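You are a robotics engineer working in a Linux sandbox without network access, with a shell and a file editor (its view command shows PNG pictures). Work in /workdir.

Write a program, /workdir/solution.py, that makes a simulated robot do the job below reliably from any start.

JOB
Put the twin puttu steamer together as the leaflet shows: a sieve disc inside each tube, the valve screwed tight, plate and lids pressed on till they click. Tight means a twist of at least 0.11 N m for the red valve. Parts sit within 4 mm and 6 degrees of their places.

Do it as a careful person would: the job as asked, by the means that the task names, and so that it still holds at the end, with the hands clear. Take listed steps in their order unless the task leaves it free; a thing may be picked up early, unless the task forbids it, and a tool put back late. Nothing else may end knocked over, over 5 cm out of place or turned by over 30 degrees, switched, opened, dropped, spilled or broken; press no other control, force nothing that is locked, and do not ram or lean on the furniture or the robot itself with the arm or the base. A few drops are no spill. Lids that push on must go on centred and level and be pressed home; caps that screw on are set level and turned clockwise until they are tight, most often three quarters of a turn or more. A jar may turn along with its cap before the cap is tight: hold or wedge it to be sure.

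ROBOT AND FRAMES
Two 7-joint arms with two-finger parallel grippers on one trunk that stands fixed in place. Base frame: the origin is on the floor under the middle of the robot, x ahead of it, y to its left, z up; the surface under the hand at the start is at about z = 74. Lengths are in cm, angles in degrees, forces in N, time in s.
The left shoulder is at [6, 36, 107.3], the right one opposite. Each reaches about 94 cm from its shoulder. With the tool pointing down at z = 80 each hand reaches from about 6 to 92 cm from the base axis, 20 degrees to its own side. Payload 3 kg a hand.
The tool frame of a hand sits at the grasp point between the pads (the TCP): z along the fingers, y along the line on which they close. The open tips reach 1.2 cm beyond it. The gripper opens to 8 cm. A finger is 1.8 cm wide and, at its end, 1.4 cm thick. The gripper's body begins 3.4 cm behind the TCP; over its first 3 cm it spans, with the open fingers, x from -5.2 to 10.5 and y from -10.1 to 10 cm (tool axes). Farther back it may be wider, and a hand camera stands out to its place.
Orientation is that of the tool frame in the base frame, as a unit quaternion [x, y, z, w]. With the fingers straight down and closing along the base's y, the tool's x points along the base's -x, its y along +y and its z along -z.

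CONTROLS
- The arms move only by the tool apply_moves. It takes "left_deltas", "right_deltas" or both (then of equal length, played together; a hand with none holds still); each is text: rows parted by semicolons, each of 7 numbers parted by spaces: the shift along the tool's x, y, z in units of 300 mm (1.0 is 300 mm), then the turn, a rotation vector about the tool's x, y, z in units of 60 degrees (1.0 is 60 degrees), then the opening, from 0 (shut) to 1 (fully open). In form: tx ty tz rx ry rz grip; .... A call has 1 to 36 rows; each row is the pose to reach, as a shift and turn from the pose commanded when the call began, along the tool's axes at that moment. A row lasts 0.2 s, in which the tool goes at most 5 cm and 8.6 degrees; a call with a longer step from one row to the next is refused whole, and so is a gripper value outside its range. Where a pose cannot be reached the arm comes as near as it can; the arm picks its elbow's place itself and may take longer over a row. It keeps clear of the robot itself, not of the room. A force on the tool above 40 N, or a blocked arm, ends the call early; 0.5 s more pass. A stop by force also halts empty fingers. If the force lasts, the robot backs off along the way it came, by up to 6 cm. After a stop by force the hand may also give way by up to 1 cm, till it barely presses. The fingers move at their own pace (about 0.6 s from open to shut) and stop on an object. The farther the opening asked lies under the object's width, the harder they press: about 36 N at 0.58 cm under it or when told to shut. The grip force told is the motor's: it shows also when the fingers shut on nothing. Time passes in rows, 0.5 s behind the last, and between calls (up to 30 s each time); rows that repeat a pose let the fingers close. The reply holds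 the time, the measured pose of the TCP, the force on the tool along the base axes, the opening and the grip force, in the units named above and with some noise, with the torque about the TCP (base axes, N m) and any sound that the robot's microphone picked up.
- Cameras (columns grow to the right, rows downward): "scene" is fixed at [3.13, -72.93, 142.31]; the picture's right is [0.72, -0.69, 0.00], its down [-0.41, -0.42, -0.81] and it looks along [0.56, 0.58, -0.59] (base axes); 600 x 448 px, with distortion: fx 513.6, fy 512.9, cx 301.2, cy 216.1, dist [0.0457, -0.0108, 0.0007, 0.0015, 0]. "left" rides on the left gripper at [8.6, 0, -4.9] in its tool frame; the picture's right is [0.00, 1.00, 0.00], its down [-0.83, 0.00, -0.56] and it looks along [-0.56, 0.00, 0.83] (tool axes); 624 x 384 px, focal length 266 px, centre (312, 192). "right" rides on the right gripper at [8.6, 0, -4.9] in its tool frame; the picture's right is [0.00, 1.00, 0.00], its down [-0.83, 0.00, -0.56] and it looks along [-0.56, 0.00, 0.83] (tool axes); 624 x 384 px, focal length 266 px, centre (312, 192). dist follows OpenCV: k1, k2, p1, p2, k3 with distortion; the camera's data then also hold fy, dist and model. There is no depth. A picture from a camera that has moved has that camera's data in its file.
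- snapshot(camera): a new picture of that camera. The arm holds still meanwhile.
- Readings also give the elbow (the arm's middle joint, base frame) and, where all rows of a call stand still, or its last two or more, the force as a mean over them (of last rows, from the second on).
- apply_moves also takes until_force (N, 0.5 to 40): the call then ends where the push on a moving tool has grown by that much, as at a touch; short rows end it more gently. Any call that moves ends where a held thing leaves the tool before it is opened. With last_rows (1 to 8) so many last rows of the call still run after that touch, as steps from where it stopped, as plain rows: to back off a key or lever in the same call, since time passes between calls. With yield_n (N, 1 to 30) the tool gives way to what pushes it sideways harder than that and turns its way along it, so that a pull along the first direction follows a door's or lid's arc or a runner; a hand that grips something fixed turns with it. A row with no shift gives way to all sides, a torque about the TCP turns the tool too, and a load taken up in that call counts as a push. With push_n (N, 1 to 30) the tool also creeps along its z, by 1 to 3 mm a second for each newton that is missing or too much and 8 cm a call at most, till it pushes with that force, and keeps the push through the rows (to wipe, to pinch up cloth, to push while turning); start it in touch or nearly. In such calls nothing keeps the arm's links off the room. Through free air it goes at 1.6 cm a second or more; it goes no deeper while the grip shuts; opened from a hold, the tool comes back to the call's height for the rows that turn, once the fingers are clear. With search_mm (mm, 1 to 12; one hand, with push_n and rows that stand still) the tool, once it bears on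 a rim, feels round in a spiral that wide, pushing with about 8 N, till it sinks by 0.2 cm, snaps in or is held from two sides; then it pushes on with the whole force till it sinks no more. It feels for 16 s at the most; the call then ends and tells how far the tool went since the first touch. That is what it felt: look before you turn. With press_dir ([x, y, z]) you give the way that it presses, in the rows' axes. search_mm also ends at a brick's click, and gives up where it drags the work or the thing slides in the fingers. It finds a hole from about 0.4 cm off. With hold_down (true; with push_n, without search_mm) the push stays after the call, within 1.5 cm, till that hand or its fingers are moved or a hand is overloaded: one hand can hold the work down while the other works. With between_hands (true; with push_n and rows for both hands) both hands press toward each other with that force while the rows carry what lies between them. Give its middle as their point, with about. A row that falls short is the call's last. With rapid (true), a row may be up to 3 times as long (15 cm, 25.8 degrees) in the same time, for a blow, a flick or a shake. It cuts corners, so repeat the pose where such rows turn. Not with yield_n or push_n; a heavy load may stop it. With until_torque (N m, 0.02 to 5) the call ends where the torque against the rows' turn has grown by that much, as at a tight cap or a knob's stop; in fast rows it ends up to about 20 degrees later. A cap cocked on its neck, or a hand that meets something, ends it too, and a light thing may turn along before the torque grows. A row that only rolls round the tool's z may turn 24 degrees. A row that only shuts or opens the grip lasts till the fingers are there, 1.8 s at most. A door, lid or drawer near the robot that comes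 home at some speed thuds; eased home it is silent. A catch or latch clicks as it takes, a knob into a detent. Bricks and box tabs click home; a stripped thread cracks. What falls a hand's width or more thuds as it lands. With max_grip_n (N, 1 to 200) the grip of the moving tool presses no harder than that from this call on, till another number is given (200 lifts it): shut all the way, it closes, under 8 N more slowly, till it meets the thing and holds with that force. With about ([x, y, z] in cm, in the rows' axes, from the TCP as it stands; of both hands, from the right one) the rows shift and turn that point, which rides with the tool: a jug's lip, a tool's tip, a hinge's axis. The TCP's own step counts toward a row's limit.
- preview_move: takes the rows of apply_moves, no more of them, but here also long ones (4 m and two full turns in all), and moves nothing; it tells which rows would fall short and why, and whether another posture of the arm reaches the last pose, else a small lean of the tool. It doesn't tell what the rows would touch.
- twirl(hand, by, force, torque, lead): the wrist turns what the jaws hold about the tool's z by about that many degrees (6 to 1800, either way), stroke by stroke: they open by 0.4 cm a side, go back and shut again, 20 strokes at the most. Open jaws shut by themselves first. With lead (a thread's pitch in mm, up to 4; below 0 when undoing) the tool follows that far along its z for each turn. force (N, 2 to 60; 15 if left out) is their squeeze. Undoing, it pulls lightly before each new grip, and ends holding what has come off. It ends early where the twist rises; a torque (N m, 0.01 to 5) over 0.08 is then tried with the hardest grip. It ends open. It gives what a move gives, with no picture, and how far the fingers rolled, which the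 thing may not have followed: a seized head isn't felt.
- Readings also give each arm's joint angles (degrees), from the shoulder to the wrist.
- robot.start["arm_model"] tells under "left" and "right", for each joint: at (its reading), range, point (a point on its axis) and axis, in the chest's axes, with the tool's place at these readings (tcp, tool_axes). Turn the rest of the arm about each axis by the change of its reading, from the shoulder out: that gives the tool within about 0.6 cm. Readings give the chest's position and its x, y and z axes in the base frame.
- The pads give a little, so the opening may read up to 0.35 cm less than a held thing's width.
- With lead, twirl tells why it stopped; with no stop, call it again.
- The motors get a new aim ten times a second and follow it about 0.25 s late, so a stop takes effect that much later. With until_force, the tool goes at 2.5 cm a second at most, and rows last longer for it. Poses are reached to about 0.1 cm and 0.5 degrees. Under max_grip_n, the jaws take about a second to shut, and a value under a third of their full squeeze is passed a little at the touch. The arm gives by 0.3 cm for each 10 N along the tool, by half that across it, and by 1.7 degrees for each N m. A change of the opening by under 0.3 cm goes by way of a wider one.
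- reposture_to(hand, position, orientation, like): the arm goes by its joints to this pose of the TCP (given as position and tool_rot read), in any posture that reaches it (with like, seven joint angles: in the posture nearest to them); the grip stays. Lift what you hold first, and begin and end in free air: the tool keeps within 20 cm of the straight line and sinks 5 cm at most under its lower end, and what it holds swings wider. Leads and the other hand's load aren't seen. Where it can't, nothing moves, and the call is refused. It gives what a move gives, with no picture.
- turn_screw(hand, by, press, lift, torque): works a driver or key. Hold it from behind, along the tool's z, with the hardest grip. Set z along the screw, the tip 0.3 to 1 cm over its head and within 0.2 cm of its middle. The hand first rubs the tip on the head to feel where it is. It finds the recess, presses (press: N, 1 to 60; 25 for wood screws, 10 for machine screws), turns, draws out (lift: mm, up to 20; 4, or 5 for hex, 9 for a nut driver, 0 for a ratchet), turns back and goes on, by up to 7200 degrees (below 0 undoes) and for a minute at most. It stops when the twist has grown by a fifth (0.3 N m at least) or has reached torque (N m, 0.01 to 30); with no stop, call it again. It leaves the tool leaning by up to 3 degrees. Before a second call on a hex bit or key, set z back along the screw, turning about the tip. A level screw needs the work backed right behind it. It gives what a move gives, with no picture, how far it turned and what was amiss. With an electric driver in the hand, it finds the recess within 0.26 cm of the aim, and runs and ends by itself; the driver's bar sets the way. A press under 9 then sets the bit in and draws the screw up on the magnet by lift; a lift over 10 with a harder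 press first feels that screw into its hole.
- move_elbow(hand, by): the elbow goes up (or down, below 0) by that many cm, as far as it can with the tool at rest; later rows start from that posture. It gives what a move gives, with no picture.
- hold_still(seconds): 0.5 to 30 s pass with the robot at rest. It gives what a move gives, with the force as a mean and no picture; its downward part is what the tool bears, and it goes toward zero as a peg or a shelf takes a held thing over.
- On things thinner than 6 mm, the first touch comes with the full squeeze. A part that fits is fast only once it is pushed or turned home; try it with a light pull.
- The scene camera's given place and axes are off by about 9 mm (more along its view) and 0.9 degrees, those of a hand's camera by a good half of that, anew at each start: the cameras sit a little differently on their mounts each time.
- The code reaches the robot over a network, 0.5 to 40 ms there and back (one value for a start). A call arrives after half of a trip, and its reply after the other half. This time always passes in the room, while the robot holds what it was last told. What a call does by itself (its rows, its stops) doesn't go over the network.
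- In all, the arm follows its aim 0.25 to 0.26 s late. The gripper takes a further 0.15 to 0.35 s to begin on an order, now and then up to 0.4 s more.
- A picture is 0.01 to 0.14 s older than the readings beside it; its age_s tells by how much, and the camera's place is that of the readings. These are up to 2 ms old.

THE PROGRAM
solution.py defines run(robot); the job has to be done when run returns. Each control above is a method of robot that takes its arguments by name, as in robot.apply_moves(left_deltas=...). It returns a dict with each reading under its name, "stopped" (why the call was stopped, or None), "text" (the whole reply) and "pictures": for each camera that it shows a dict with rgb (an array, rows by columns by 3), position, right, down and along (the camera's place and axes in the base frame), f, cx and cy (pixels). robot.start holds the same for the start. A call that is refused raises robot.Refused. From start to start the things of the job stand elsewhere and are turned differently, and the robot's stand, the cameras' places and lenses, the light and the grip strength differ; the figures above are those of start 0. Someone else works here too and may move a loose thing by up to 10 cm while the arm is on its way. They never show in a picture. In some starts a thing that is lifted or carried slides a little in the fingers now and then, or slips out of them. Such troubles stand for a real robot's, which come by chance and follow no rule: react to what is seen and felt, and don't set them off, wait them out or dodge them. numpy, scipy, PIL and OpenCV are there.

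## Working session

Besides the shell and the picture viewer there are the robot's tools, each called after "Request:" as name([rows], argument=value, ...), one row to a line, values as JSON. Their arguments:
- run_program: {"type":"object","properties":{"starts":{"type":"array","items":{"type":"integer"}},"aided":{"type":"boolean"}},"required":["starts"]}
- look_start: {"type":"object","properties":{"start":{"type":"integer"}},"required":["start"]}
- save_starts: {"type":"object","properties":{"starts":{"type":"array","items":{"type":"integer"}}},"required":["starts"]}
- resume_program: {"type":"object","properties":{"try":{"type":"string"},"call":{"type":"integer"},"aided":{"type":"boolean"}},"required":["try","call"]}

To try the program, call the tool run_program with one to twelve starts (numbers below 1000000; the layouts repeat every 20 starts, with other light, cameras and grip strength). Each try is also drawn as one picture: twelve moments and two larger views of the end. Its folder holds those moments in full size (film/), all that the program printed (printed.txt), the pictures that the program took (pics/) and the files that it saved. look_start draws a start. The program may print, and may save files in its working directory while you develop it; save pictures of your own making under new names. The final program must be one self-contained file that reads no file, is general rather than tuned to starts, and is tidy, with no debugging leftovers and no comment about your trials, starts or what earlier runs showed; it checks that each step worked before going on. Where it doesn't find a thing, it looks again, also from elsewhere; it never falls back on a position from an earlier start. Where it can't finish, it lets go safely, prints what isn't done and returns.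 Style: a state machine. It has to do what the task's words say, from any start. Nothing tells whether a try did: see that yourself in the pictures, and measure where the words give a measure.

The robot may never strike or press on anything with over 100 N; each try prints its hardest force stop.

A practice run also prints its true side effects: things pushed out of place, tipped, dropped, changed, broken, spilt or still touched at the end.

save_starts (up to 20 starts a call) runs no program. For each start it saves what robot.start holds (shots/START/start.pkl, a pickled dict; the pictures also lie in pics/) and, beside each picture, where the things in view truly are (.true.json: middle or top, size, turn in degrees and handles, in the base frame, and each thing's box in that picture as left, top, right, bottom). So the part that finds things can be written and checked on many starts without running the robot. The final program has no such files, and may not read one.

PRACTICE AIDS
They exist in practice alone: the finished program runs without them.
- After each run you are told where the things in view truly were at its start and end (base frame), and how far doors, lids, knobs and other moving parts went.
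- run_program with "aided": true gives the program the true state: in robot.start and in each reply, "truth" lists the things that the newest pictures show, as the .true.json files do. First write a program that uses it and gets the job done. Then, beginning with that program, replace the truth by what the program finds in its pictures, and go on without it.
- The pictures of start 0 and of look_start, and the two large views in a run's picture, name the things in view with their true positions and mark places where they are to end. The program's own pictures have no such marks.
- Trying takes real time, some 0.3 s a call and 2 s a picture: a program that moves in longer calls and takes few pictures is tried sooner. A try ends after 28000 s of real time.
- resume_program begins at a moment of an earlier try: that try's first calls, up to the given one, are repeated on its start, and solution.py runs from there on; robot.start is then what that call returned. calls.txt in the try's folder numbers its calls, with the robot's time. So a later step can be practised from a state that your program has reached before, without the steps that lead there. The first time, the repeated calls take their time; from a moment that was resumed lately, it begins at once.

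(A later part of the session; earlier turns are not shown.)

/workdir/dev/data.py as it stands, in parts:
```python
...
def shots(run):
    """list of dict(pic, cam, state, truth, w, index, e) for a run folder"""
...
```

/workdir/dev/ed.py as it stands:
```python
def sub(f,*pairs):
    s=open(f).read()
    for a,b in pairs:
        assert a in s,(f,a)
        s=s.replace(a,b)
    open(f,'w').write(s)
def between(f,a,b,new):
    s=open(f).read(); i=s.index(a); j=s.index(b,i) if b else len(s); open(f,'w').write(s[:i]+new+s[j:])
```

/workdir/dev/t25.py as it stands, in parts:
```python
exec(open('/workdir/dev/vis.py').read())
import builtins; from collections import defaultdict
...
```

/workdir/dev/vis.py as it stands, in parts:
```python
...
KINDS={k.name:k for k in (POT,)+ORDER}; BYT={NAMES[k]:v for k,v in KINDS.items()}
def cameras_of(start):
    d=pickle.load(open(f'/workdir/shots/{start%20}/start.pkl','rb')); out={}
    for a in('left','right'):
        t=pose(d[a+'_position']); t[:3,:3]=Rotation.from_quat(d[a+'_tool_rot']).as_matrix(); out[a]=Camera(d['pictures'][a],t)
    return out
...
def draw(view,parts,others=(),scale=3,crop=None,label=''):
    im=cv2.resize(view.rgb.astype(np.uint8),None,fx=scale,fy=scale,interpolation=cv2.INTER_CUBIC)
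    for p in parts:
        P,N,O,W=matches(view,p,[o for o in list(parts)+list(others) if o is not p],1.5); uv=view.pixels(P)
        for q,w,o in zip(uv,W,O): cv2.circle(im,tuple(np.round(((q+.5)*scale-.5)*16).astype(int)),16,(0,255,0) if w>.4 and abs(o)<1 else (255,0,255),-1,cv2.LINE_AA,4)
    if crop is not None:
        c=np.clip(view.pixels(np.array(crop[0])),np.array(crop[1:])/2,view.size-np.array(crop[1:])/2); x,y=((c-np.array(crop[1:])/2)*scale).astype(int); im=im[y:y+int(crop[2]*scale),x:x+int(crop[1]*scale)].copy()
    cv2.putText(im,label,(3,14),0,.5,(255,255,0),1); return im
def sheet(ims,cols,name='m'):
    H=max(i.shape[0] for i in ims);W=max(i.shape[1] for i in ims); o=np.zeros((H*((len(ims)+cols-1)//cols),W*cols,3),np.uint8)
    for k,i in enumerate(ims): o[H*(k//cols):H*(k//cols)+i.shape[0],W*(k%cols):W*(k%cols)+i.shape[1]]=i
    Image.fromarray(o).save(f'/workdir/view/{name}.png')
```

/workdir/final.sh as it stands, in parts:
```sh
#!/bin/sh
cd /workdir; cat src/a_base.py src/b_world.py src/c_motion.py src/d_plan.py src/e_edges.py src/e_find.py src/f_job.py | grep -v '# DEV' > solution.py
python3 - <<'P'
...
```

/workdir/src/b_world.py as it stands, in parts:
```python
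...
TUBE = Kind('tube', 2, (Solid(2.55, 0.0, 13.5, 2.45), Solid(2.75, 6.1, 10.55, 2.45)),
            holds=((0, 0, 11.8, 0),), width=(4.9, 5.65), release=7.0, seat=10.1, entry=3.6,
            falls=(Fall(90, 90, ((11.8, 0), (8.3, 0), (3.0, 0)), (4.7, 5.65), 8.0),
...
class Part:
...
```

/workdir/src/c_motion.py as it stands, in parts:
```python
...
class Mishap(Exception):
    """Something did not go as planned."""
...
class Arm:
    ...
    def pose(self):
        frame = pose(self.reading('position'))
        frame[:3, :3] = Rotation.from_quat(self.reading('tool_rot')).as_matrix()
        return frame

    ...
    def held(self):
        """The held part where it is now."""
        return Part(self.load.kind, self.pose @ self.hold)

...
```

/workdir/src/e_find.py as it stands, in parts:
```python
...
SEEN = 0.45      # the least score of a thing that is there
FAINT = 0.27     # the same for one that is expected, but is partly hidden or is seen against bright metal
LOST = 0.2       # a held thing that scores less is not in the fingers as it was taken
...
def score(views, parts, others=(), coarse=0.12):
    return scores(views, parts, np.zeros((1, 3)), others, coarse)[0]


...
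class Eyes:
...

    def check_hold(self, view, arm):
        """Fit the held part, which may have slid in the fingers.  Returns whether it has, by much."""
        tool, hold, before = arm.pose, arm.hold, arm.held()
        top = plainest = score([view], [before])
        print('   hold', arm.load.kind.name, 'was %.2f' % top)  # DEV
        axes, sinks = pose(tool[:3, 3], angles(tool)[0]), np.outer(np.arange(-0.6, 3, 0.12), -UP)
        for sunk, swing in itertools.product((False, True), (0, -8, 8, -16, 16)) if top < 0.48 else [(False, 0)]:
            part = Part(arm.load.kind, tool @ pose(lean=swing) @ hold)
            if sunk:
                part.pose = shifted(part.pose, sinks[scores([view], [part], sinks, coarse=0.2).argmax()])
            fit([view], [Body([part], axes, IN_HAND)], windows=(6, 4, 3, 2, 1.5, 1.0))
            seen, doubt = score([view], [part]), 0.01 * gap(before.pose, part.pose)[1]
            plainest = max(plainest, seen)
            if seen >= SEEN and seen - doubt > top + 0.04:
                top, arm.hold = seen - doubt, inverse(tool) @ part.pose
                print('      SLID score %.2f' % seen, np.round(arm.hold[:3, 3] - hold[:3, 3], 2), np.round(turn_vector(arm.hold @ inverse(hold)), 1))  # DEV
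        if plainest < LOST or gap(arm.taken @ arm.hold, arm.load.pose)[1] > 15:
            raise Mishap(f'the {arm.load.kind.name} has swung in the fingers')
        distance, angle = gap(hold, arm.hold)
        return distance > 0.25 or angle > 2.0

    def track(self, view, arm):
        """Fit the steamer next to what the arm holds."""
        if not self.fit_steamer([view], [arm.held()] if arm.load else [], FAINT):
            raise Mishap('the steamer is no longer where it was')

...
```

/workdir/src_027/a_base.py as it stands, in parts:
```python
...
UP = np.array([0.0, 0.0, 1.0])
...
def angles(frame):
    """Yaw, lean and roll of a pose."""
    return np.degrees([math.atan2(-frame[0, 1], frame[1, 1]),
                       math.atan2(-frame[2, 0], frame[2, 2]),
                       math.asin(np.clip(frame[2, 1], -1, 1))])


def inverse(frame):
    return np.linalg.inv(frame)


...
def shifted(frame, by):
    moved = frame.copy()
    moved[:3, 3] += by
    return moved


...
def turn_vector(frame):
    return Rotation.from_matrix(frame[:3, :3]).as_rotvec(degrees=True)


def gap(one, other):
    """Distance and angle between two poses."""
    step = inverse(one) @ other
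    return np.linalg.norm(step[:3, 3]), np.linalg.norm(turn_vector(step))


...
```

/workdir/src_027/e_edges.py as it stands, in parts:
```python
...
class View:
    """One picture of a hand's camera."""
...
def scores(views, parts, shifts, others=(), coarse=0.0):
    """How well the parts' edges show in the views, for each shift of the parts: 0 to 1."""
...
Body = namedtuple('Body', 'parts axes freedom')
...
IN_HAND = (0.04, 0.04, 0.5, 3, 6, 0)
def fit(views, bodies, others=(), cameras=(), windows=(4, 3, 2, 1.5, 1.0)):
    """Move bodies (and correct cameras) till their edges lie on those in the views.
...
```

```bash
cd /workdir; grep -E "^\[(19[0-9]|2[01][0-9]|220) " runs/031_start207/out.txt | grep -v "'pot'" | grep -v "'plate'" | cut -c1-110 | tr -s ' ' | head -24; grep -B5 -A1 "seat tube" runs/031_start217/out.txt | grep -v "'pot'" | cut -c1-110 | tr -s ' ' | head -16;  python3 dev/t25.py 031
```

```text
[192 399s] locate ['tube'] 1 score 0.66 [ 0.01 0.05 -0. ] turn 0.0 
[194 406s] true held puttu tube [-0.66 -0.94 1.89] 9
[194 406s] hold tube was 0.12
[194 406s] SLID score 0.45 [-1.63 -1.65 0.8 ] [ 7.9 -8.2 -1.3]
[194 406s] SLID score 0.52 [-0.84 -1.83 1.29] [ 8. -3.5 0.1]
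[196 409s] true held puttu tube [-0.22 0.33 0.76] 5
[196 409s] hold tube was 0.29
[196 409s] SLID score 0.50 [-0.01 0.88 0.28] [-3.9 0.1 -0.2]
[198 410s] true held puttu tube [-0.25 -0.04 0.55] 3
[198 410s] hold tube was 0.51
[200 419s] seat tube off [-0.02 0.02 0.76] [-0.8, -0.3, -0.3]
[202 421s] true held puttu tube [-0.25 -0.07 0.53] 3
[202 421s] hold tube was 0.50
[204 430s] seat tube off [ 0.01 -0.02 0.77] [-0.3, 0.2, 0.8]
[206 431s] true held puttu tube [-0.32 0.04 0.49] 2
[206 431s] hold tube was 0.46
[206 431s] SLID score 0.51 [-0.12 0.05 -0.01] [-0.2 -0.4 -0. ]
[208 440s] seat tube off [0.06 0.15 0.79] [-0.2, 0.1, 0.1]
[210 442s] true held puttu tube [-0.18 -0.07 0.57] 3
[210 442s] hold tube was 0.51
[212 451s] seat tube off [-0.11 0.15 0.78] [0.0, 0.6, -0.1]
[214 452s] true held puttu tube [-0.2 -0.04 0.53] 3
[214 452s] hold tube was 0.49
[214 452s] SLID score 0.55 [-0.06 0.02 0.08] [-0.1 -0.1 -0. ]
[212 435s] locate ['plate'] 1 score 0.76 [ 0.02 0.03 -0.06] turn 0.6 
[214 437s] true held puttu tube [0.07 0. 0.02] 0
[214 437s] hold tube was 0.76
[214 437s] locate ['plate'] 1 score 0.76 [0.01 0. 0.01] turn 0.5 
[217 448s] seat tube off [0.1 0.18 0.19] [-0.4, 0.2, 0.6]
[220 452s] locate ['tube'] 1 score 0.75 [-0.11 0.01 0.08] turn 0.3 
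--
[232 475s] locate ['plate'] 1 score 0.77 [-0.01 -0. -0.01] turn 0.4 
[234 477s] true held puttu tube [0.02 0.04 0.02] 0
[234 477s] hold tube was 0.76
[234 477s] locate ['plate'] 1 score 0.78 [-0. -0. 0.02] turn 0.5 
[236 484s] seat tube off [0.07 0.06 1.5 ] [-0.7, -0.6, -1.8]
[238 486s] true held puttu tube [ 0.04 -0.01 0.05] 0
[238 486s] hold tube was 0.72
[238 486s] SLID score 0.76 [-0.05 0.04 0.06] [-0.1 -0.2 -0. ]
[238 486s] locate ['plate'] 1 score 0.78 [-0. -0.01 0.01] turn 0.4 
031_start207 158 sieve [ 0.11 -0.04 -0.1 ] [ 0.11 -0.03 -0.21] tilt 0 0 0.46 
031_start207 194 tube [-0.66  0.93  1.87] [-0.23  0.05  0.51] tilt 9 9 0.53 
031_start207 196 tube [-0.17 -0.44  0.71] [-0.17  0.01  0.53] tilt 5 4 0.50 
031_start207 198 tube [-0.23 -0.01  0.55] [-0.23 -0.01  0.55] tilt 3 0 0.50 
031_start207 202 tube [-0.21  0.02  0.54] [-0.21  0.02  0.54] tilt 3 0 0.50 
031_start207 206 tube [-0.26 -0.08  0.5 ] [-0.2  -0.05  0.48] tilt 2 0 0.52 
031_start207 210 tube [-0.13  0.02  0.56] [-0.13  0.02  0.56] tilt 3 0 0.52 
031_start207 214 tube [-0.16  0.02  0.49] [-0.11  0.02  0.44] tilt 3 0 0.55 
031_start207 218 tube [-0.11 -0.02  0.42] [-0.11 -0.02  0.42] tilt 3 0 0.53 
031_start211 59 plate [0.52 0.17 0.97] [ 0.02  0.09 -0.06] tilt 15 15 0.53 
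031_start211 61 plate [0.31 0.08 0.52] [0.31 0.08 0.52] tilt 9 0 0.14 
031_start214 78 valve [ 0.25  0.   -0.  ] [ 0.23  0.01 -0.08] tilt 0 1 0.66 
031_start217 109 valve [ 0.23  0.01 -0.02] [ 0.21  0.03 -0.09] tilt 1 0 0.63 
031_start219 166 sieve [0.04 0.16 1.63] [ 0.07  0.14 -0.08] tilt 1 1 0.56 
gasket 12 mean [-0.02 -0.    0.03 -0.03 -0.01 -0.02] rms [0.06 0.04 0.07 0.06 0.04 0.04]
plate 10 mean [ 0.05  0.04  0.    0.05  0.03 -0.03] rms [0.07 0.06 0.05 0.06 0.04 0.04]
valve 12 mean [ 0.02  0.05  0.01  0.02  0.05 -0.  ] rms [0.14 0.07 0.05 0.13 0.07 0.06]
sieve 23 mean [ 0.    0.05 -0.05  0.01  0.04 -0.06] rms [0.1  0.08 0.06 0.09 0.07 0.08]
tube 25 mean [ 0.03  0.02 -0.02  0.03  0.03 -0.04] rms [0.09 0.06 0.05 0.08 0.06 0.06]
lid 24 mean [ 0.   -0.01 -0.06  0.   -0.01 -0.06] rms [0.06 0.04 0.07 0.06 0.04 0.07]
```

```bash
cd /workdir; cat runs/0{17,18,19,25,26,30,31}*/out.txt | grep "seat tube" | sed 's/.*off \[//; s/\].*//' | awk '{printf "%.1f\n",$3}' | sort -n | uniq -c | awk '{printf "%s:%s ",$2,$1}'; echo; grep -E "^\[(5[6-9]|6[0-9]) " runs/031_start211/out.txt | cut -c1-110 | tr -s ' ' | head -20; cat > dev/t41.py <<'E'
exec(open('/workdir/dev/vis.py').read())
ims=[]
for a in sys.argv[1:]:
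    name,i=a.split(':'); S=shots(name); cams=cameras_of(int(name.split('start')[1])); k=[s['index'] for s in S].index(int(i)); s=S[k]; c=s['cam']; e=S[k+1]['e']
    cams[c].error=e['mounts'][c]; v=View(s['pic'],cams[c],s['w']); ims.append(draw(v,[Part(KINDS[s['e']['arms'][c][0]],v.tool@e['arms'][c][1])],[],1,label=a))
sheet(ims,2)
E
python3 dev/t41.py 031_start211:59 031_start211:61 031_start207:194 031_start207:198
```

```text
-0.2:1 -0.1:5 -0.0:5 0.0:22 0.1:27 0.2:4 0.7:4 0.8:4 1.5:1 1.6:1 1.8:1 2.2:1 2.3:3 2.5:6 
[57 118s] locate ['plate'] 1 score 0.65 [-0.02 0.08 -0. ] turn 0.4 
[59 125s] true held socket plate [ 0.55 -0.12 0.92] 15
[59 125s] hold plate was 0.12
[59 125s] SLID score 0.51 [ 0.98 -0.04 0.92] [ 0.2 14.8 0. ]
[59 125s] locate ['pot', 'gasket'] 2 score 0.78 [-0.03 0.12 -0. ] turn 0.1 
[61 127s] true held socket plate [ 0.48 -0.08 0.41] 9
[61 127s] hold plate was 0.14
[61 127s] locate ['pot', 'gasket'] 2 score 0.68 [-0.08 0.04 0. ] turn 0.1 
[63 132s] seat plate off [0.02 0.06 0.48] [0.3, 0.1, -0.6]
[64 138s] heard snap
[64 138s] press 25.0 1 [-0.06 0.03 -0.06] [-0.6, 0.7, 1.1]
[67 141s] locate ['plate'] 1 score 0.74 [-0.1 -0.05 -0.03] turn 0.2 
[67 141s] home plate True [-0.1 -0.05 -0.03] tilt 0.1
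[67 141s] locate ['plate'] 1 score 0.73 [-0.11 -0.05 -0. ] turn 0.0 
[67 141s] == valve left 0 cost 0.2 [ 0. -0. -0.] [-40. 0. -0.]
[69 145s] locate ['valve'] 1 score 0.70 [-0.05 0.06 0. ] turn 0.0 
```

View /workdir/view/m.png

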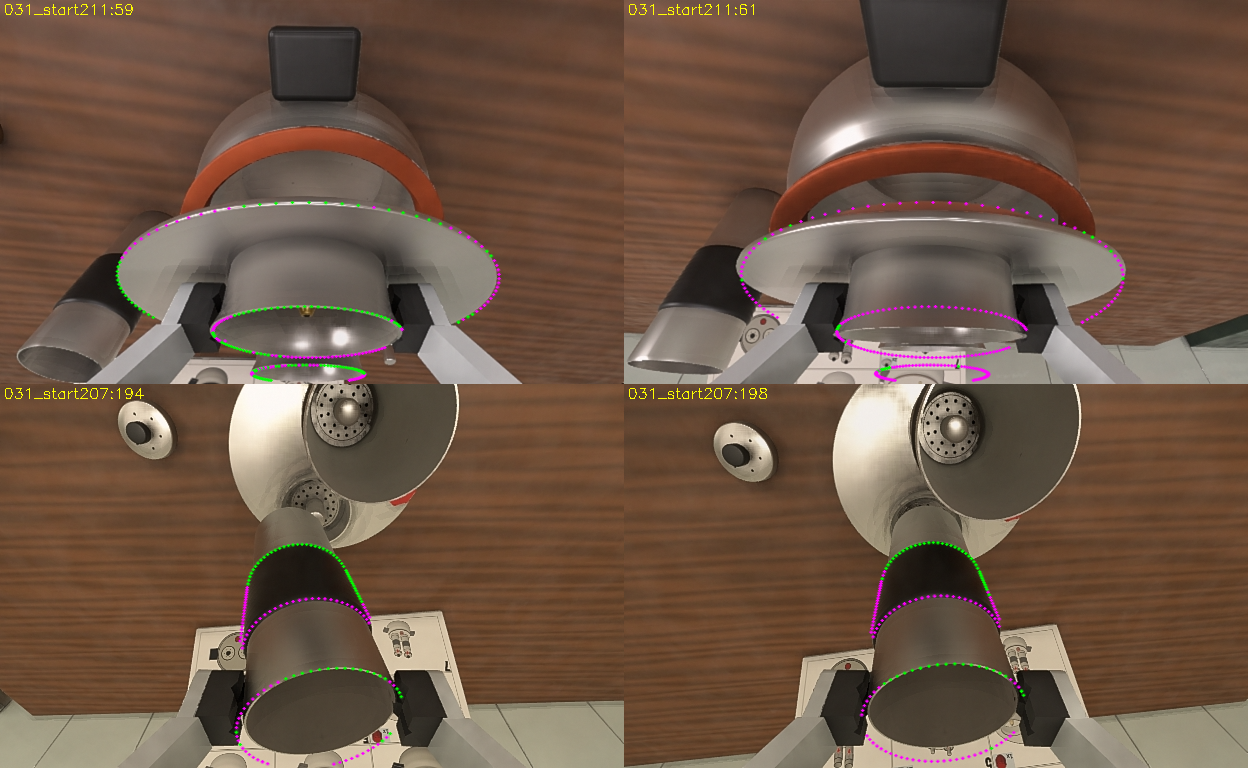

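```bash
cd /workdir; python3 - <<'E'
import sys; sys.path.insert(0,'dev')
from ed import sub, between
between('src/e_find.py', "    def check_hold(self, view, arm):", "    def track(self", '''    def check_hold(self, view, arm):
        """Fit the held part, which may have slid in the fingers.  Returns whether it has, by much."""
        tool, hold, before = arm.pose, arm.hold, arm.held()
        top = score([view], [before])
        least = SEEN if top >= LOST else FAINT
        suspect = top < 0.48 or gap(arm.taken @ hold, arm.load.pose)[0] > 0.5
        print('   hold', arm.load.kind.name, 'was %.2f' % top)  # DEV
        axes, sinks = pose(tool[:3, 3], angles(tool)[0]), np.outer(np.arange(-0.6, 3, 0.12), -UP)
        for sunk, swing in itertools.product((False, True), (0, -8, 8, -16, 16)) if suspect else [(False, 0)]:
            part = Part(arm.load.kind, tool @ pose(lean=swing) @ hold)
            for _ in range(1 + sunk):
                if sunk:
                    part.pose = shifted(part.pose, sinks[scores([view], [part], sinks, coarse=0.2).argmax()])
                fit([view], [Body([part], axes, IN_HAND)], windows=(6, 4, 3, 2, 1.5, 1.0))
            seen, doubt = score([view], [part]), 0.01 * gap(before.pose, part.pose)[1]
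            if seen >= least and seen - doubt > top + 0.04:
                top, arm.hold = seen - doubt, inverse(tool) @ part.pose
                print('      SLID score %.2f' % seen, np.round(arm.hold[:3, 3] - hold[:3, 3], 2), np.round(turn_vector(arm.hold @ inverse(hold)), 1))  # DEV
        if score([view], [arm.held()]) < LOST or gap(arm.taken @ arm.hold, arm.load.pose)[1] > 15:
            raise Mishap(f'the {arm.load.kind.name} has swung in the fingers')
        distance, angle = gap(hold, arm.hold)
        return distance > 0.25 or angle > 2.0

''')
sub('src/b_world.py', ("release=7.0, seat=10.1, entry=3.6,", "release=7.0, seat=10.1, entry=3.6, slack=1.0,"))
E
python3 dev/t25.py 030 031 029
```

```text
030_start213 175 tube [-0.01  0.07  2.49] [0.02 0.01 0.07] tilt 1 1 0.70 
030_start216 41 gasket [0.02 0.16 1.12] [ 0.16 -0.07 -0.09] tilt 9 8 0.78 
030_start216 77 valve [ 0.2   0.01 -0.2 ] [ 0.2   0.01 -0.2 ] tilt 1 0 0.49 
030_start216 79 valve [ 0.23 -0.04 -0.23] [ 0.22 -0.01 -0.17] tilt 1 1 0.59 
030_start216 157 sieve [ 0.08  0.02 -0.26] [ 0.08  0.02 -0.26] tilt 1 0 0.35 
030_start216 159 sieve [ 0.1  -0.03 -0.21] [ 0.03 -0.02 -0.22] tilt 1 3 0.53 
030_start217 60 plate [ 0.42 -0.03  0.65] [ 0.06 -0.03 -0.05] tilt 10 10 0.55 
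030_start218 68 gasket [-0.01  0.07  0.52] [-0.01  0.03  0.07] tilt 4 4 0.80 
030_start218 249 tube [ 0.06 -0.03  1.73] [-0.   -0.02  0.01] tilt 0 0 0.68 
031_start207 158 sieve [ 0.11 -0.04 -0.1 ] [ 0.11 -0.03 -0.21] tilt 0 0 0.46 
031_start207 194 tube [-0.66  0.93  1.87] [-0.21  0.04  0.48] tilt 9 9 0.53 
031_start207 196 tube [-0.16 -0.44  0.68] [-0.15  0.02  0.49] tilt 5 4 0.52 
031_start207 198 tube [-0.21 -0.    0.51] [-0.21 -0.    0.51] tilt 3 1 0.51 
031_start207 202 tube [-0.19  0.03  0.5 ] [-0.19  0.03  0.5 ] tilt 3 1 0.51 
031_start207 206 tube [-0.24 -0.07  0.47] [-0.2  -0.05  0.41] tilt 2 0 0.54 
031_start207 210 tube [-0.12  0.02  0.5 ] [-0.12  0.02  0.5 ] tilt 3 1 0.54 
031_start207 214 tube [-0.16  0.02  0.42] [-0.16  0.02  0.42] tilt 3 1 0.52 
031_start207 218 tube [-0.15 -0.02  0.41] [-0.1   0.01  0.35] tilt 3 1 0.55 
031_start211 59 plate [0.52 0.17 0.97] [ 0.02  0.09 -0.06] tilt 15 15 0.53 
031_start211 61 plate [0.31 0.08 0.52] [ 0.03  0.08 -0.02] tilt 9 9 0.35 the plate has swung in the fingers
031_start214 78 valve [ 0.25  0.   -0.  ] [ 0.23  0.01 -0.08] tilt 0 1 0.66 
031_start217 109 valve [ 0.23  0.01 -0.02] [ 0.21  0.03 -0.09] tilt 1 0 0.63 
031_start219 166 sieve [0.04 0.16 1.63] [ 0.07  0.14 -0.09] tilt 1 1 0.56 
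029_start89 79 plate [1.07 0.13 1.49] [0.19 0.12 0.12] tilt 25 24 0.42 the plate has swung in the fingers
029_start90 105 gasket [-0.2  -0.07 -0.03] [-0.2  -0.07 -0.03] tilt 0 1 0.83 
029_start91 41 gasket [0.07 0.01 0.38] [ 0.05 -0.04 -0.03] tilt 4 4 0.77 
gasket 39 mean [-0.   -0.01  0.01 -0.01 -0.02 -0.03] rms [0.09 0.06 0.08 0.09 0.05 0.06]
plate 36 mean [ 0.02  0.03 -0.01  0.02  0.02 -0.03] rms [0.08 0.07 0.04 0.07 0.05 0.04]
valve 28 mean [ 0.02  0.03 -0.01  0.02  0.03 -0.01] rms [0.13 0.08 0.07 0.12 0.07 0.07]
sieve 47 mean [ 0.01  0.03 -0.07  0.01  0.03 -0.07] rms [0.09 0.08 0.09 0.08 0.07 0.09]
tube 54 mean [ 0.03  0.01  0.01  0.03  0.02 -0.  ] rms [0.07 0.07 0.06 0.07 0.06 0.06]
lid 46 mean [-0.01 -0.   -0.06 -0.01 -0.   -0.05] rms [0.06 0.04 0.07 0.06 0.04 0.07]
```

```bash
cd /workdir && ls && cat final.sh dev.sh && wc -l src/*.py && cat dev/sum.sh
```

```text
dev
dev.sh
final.sh
mk.sh
pics
runs
shots
solution.py
src
src_018
src_025
src_027
src_aided
start0
view
#!/bin/sh
cd /workdir; cat src/a_base.py src/b_world.py src/c_motion.py src/d_plan.py src/e_edges.py src/e_find.py src/f_job.py | grep -v '# DEV' > solution.py
python3 - <<'P'
s=open('/workdir/solution.py').read().rstrip('\n')+'\n'; open('/workdir/solution.py','w').write(s)
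P
python3 -m pyflakes solution.py; python3 -c "import solution"; wc solution.py; awk 'length>125' solution.py | wc -l
#!/bin/sh
cd /workdir; ./mk.sh src/a_base.py src/b_world.py src/c_motion.py src/d_plan.py src/e_edges.py src/e_find.py src/f_job.py src/z_dev.py; python3 -m pyflakes solution.py 2>/dev/null; python3 -c "import solution"
   97 src/a_base.py
  192 src/b_world.py
  291 src/c_motion.py
  164 src/d_plan.py
  286 src/e_edges.py
  299 src/e_find.py
   51 src/e_truth.py
  487 src/f_job.py
   48 src/z_dev.py
 1915 total
#!/bin/bash
cd /workdir; for d in runs/$1_*; do echo -n "${d:9}: seats "; grep -E "seat (gasket|plate|valve|sieve|tube|lid) " $d/out.txt | awk '{printf substr($4,1,1)}'; echo -n " felt $(grep -c felt $d/out.txt) slid $(grep -c 'SLID score' $d/out.txt) press $(grep -c ' press ' $d/out.txt) "; grep -E "Trace|Error|: the|: no|found no way|WATCHDOG|Not done|put together|thud|pop|crack|limit at|END" $d/out.txt | sed 's/^\[\([0-9]*\) [0-9]*s\] */\1 /; s/The steamer is put together./OK/' | cut -c1-140 | tr '\n' '|'; echo; done
```

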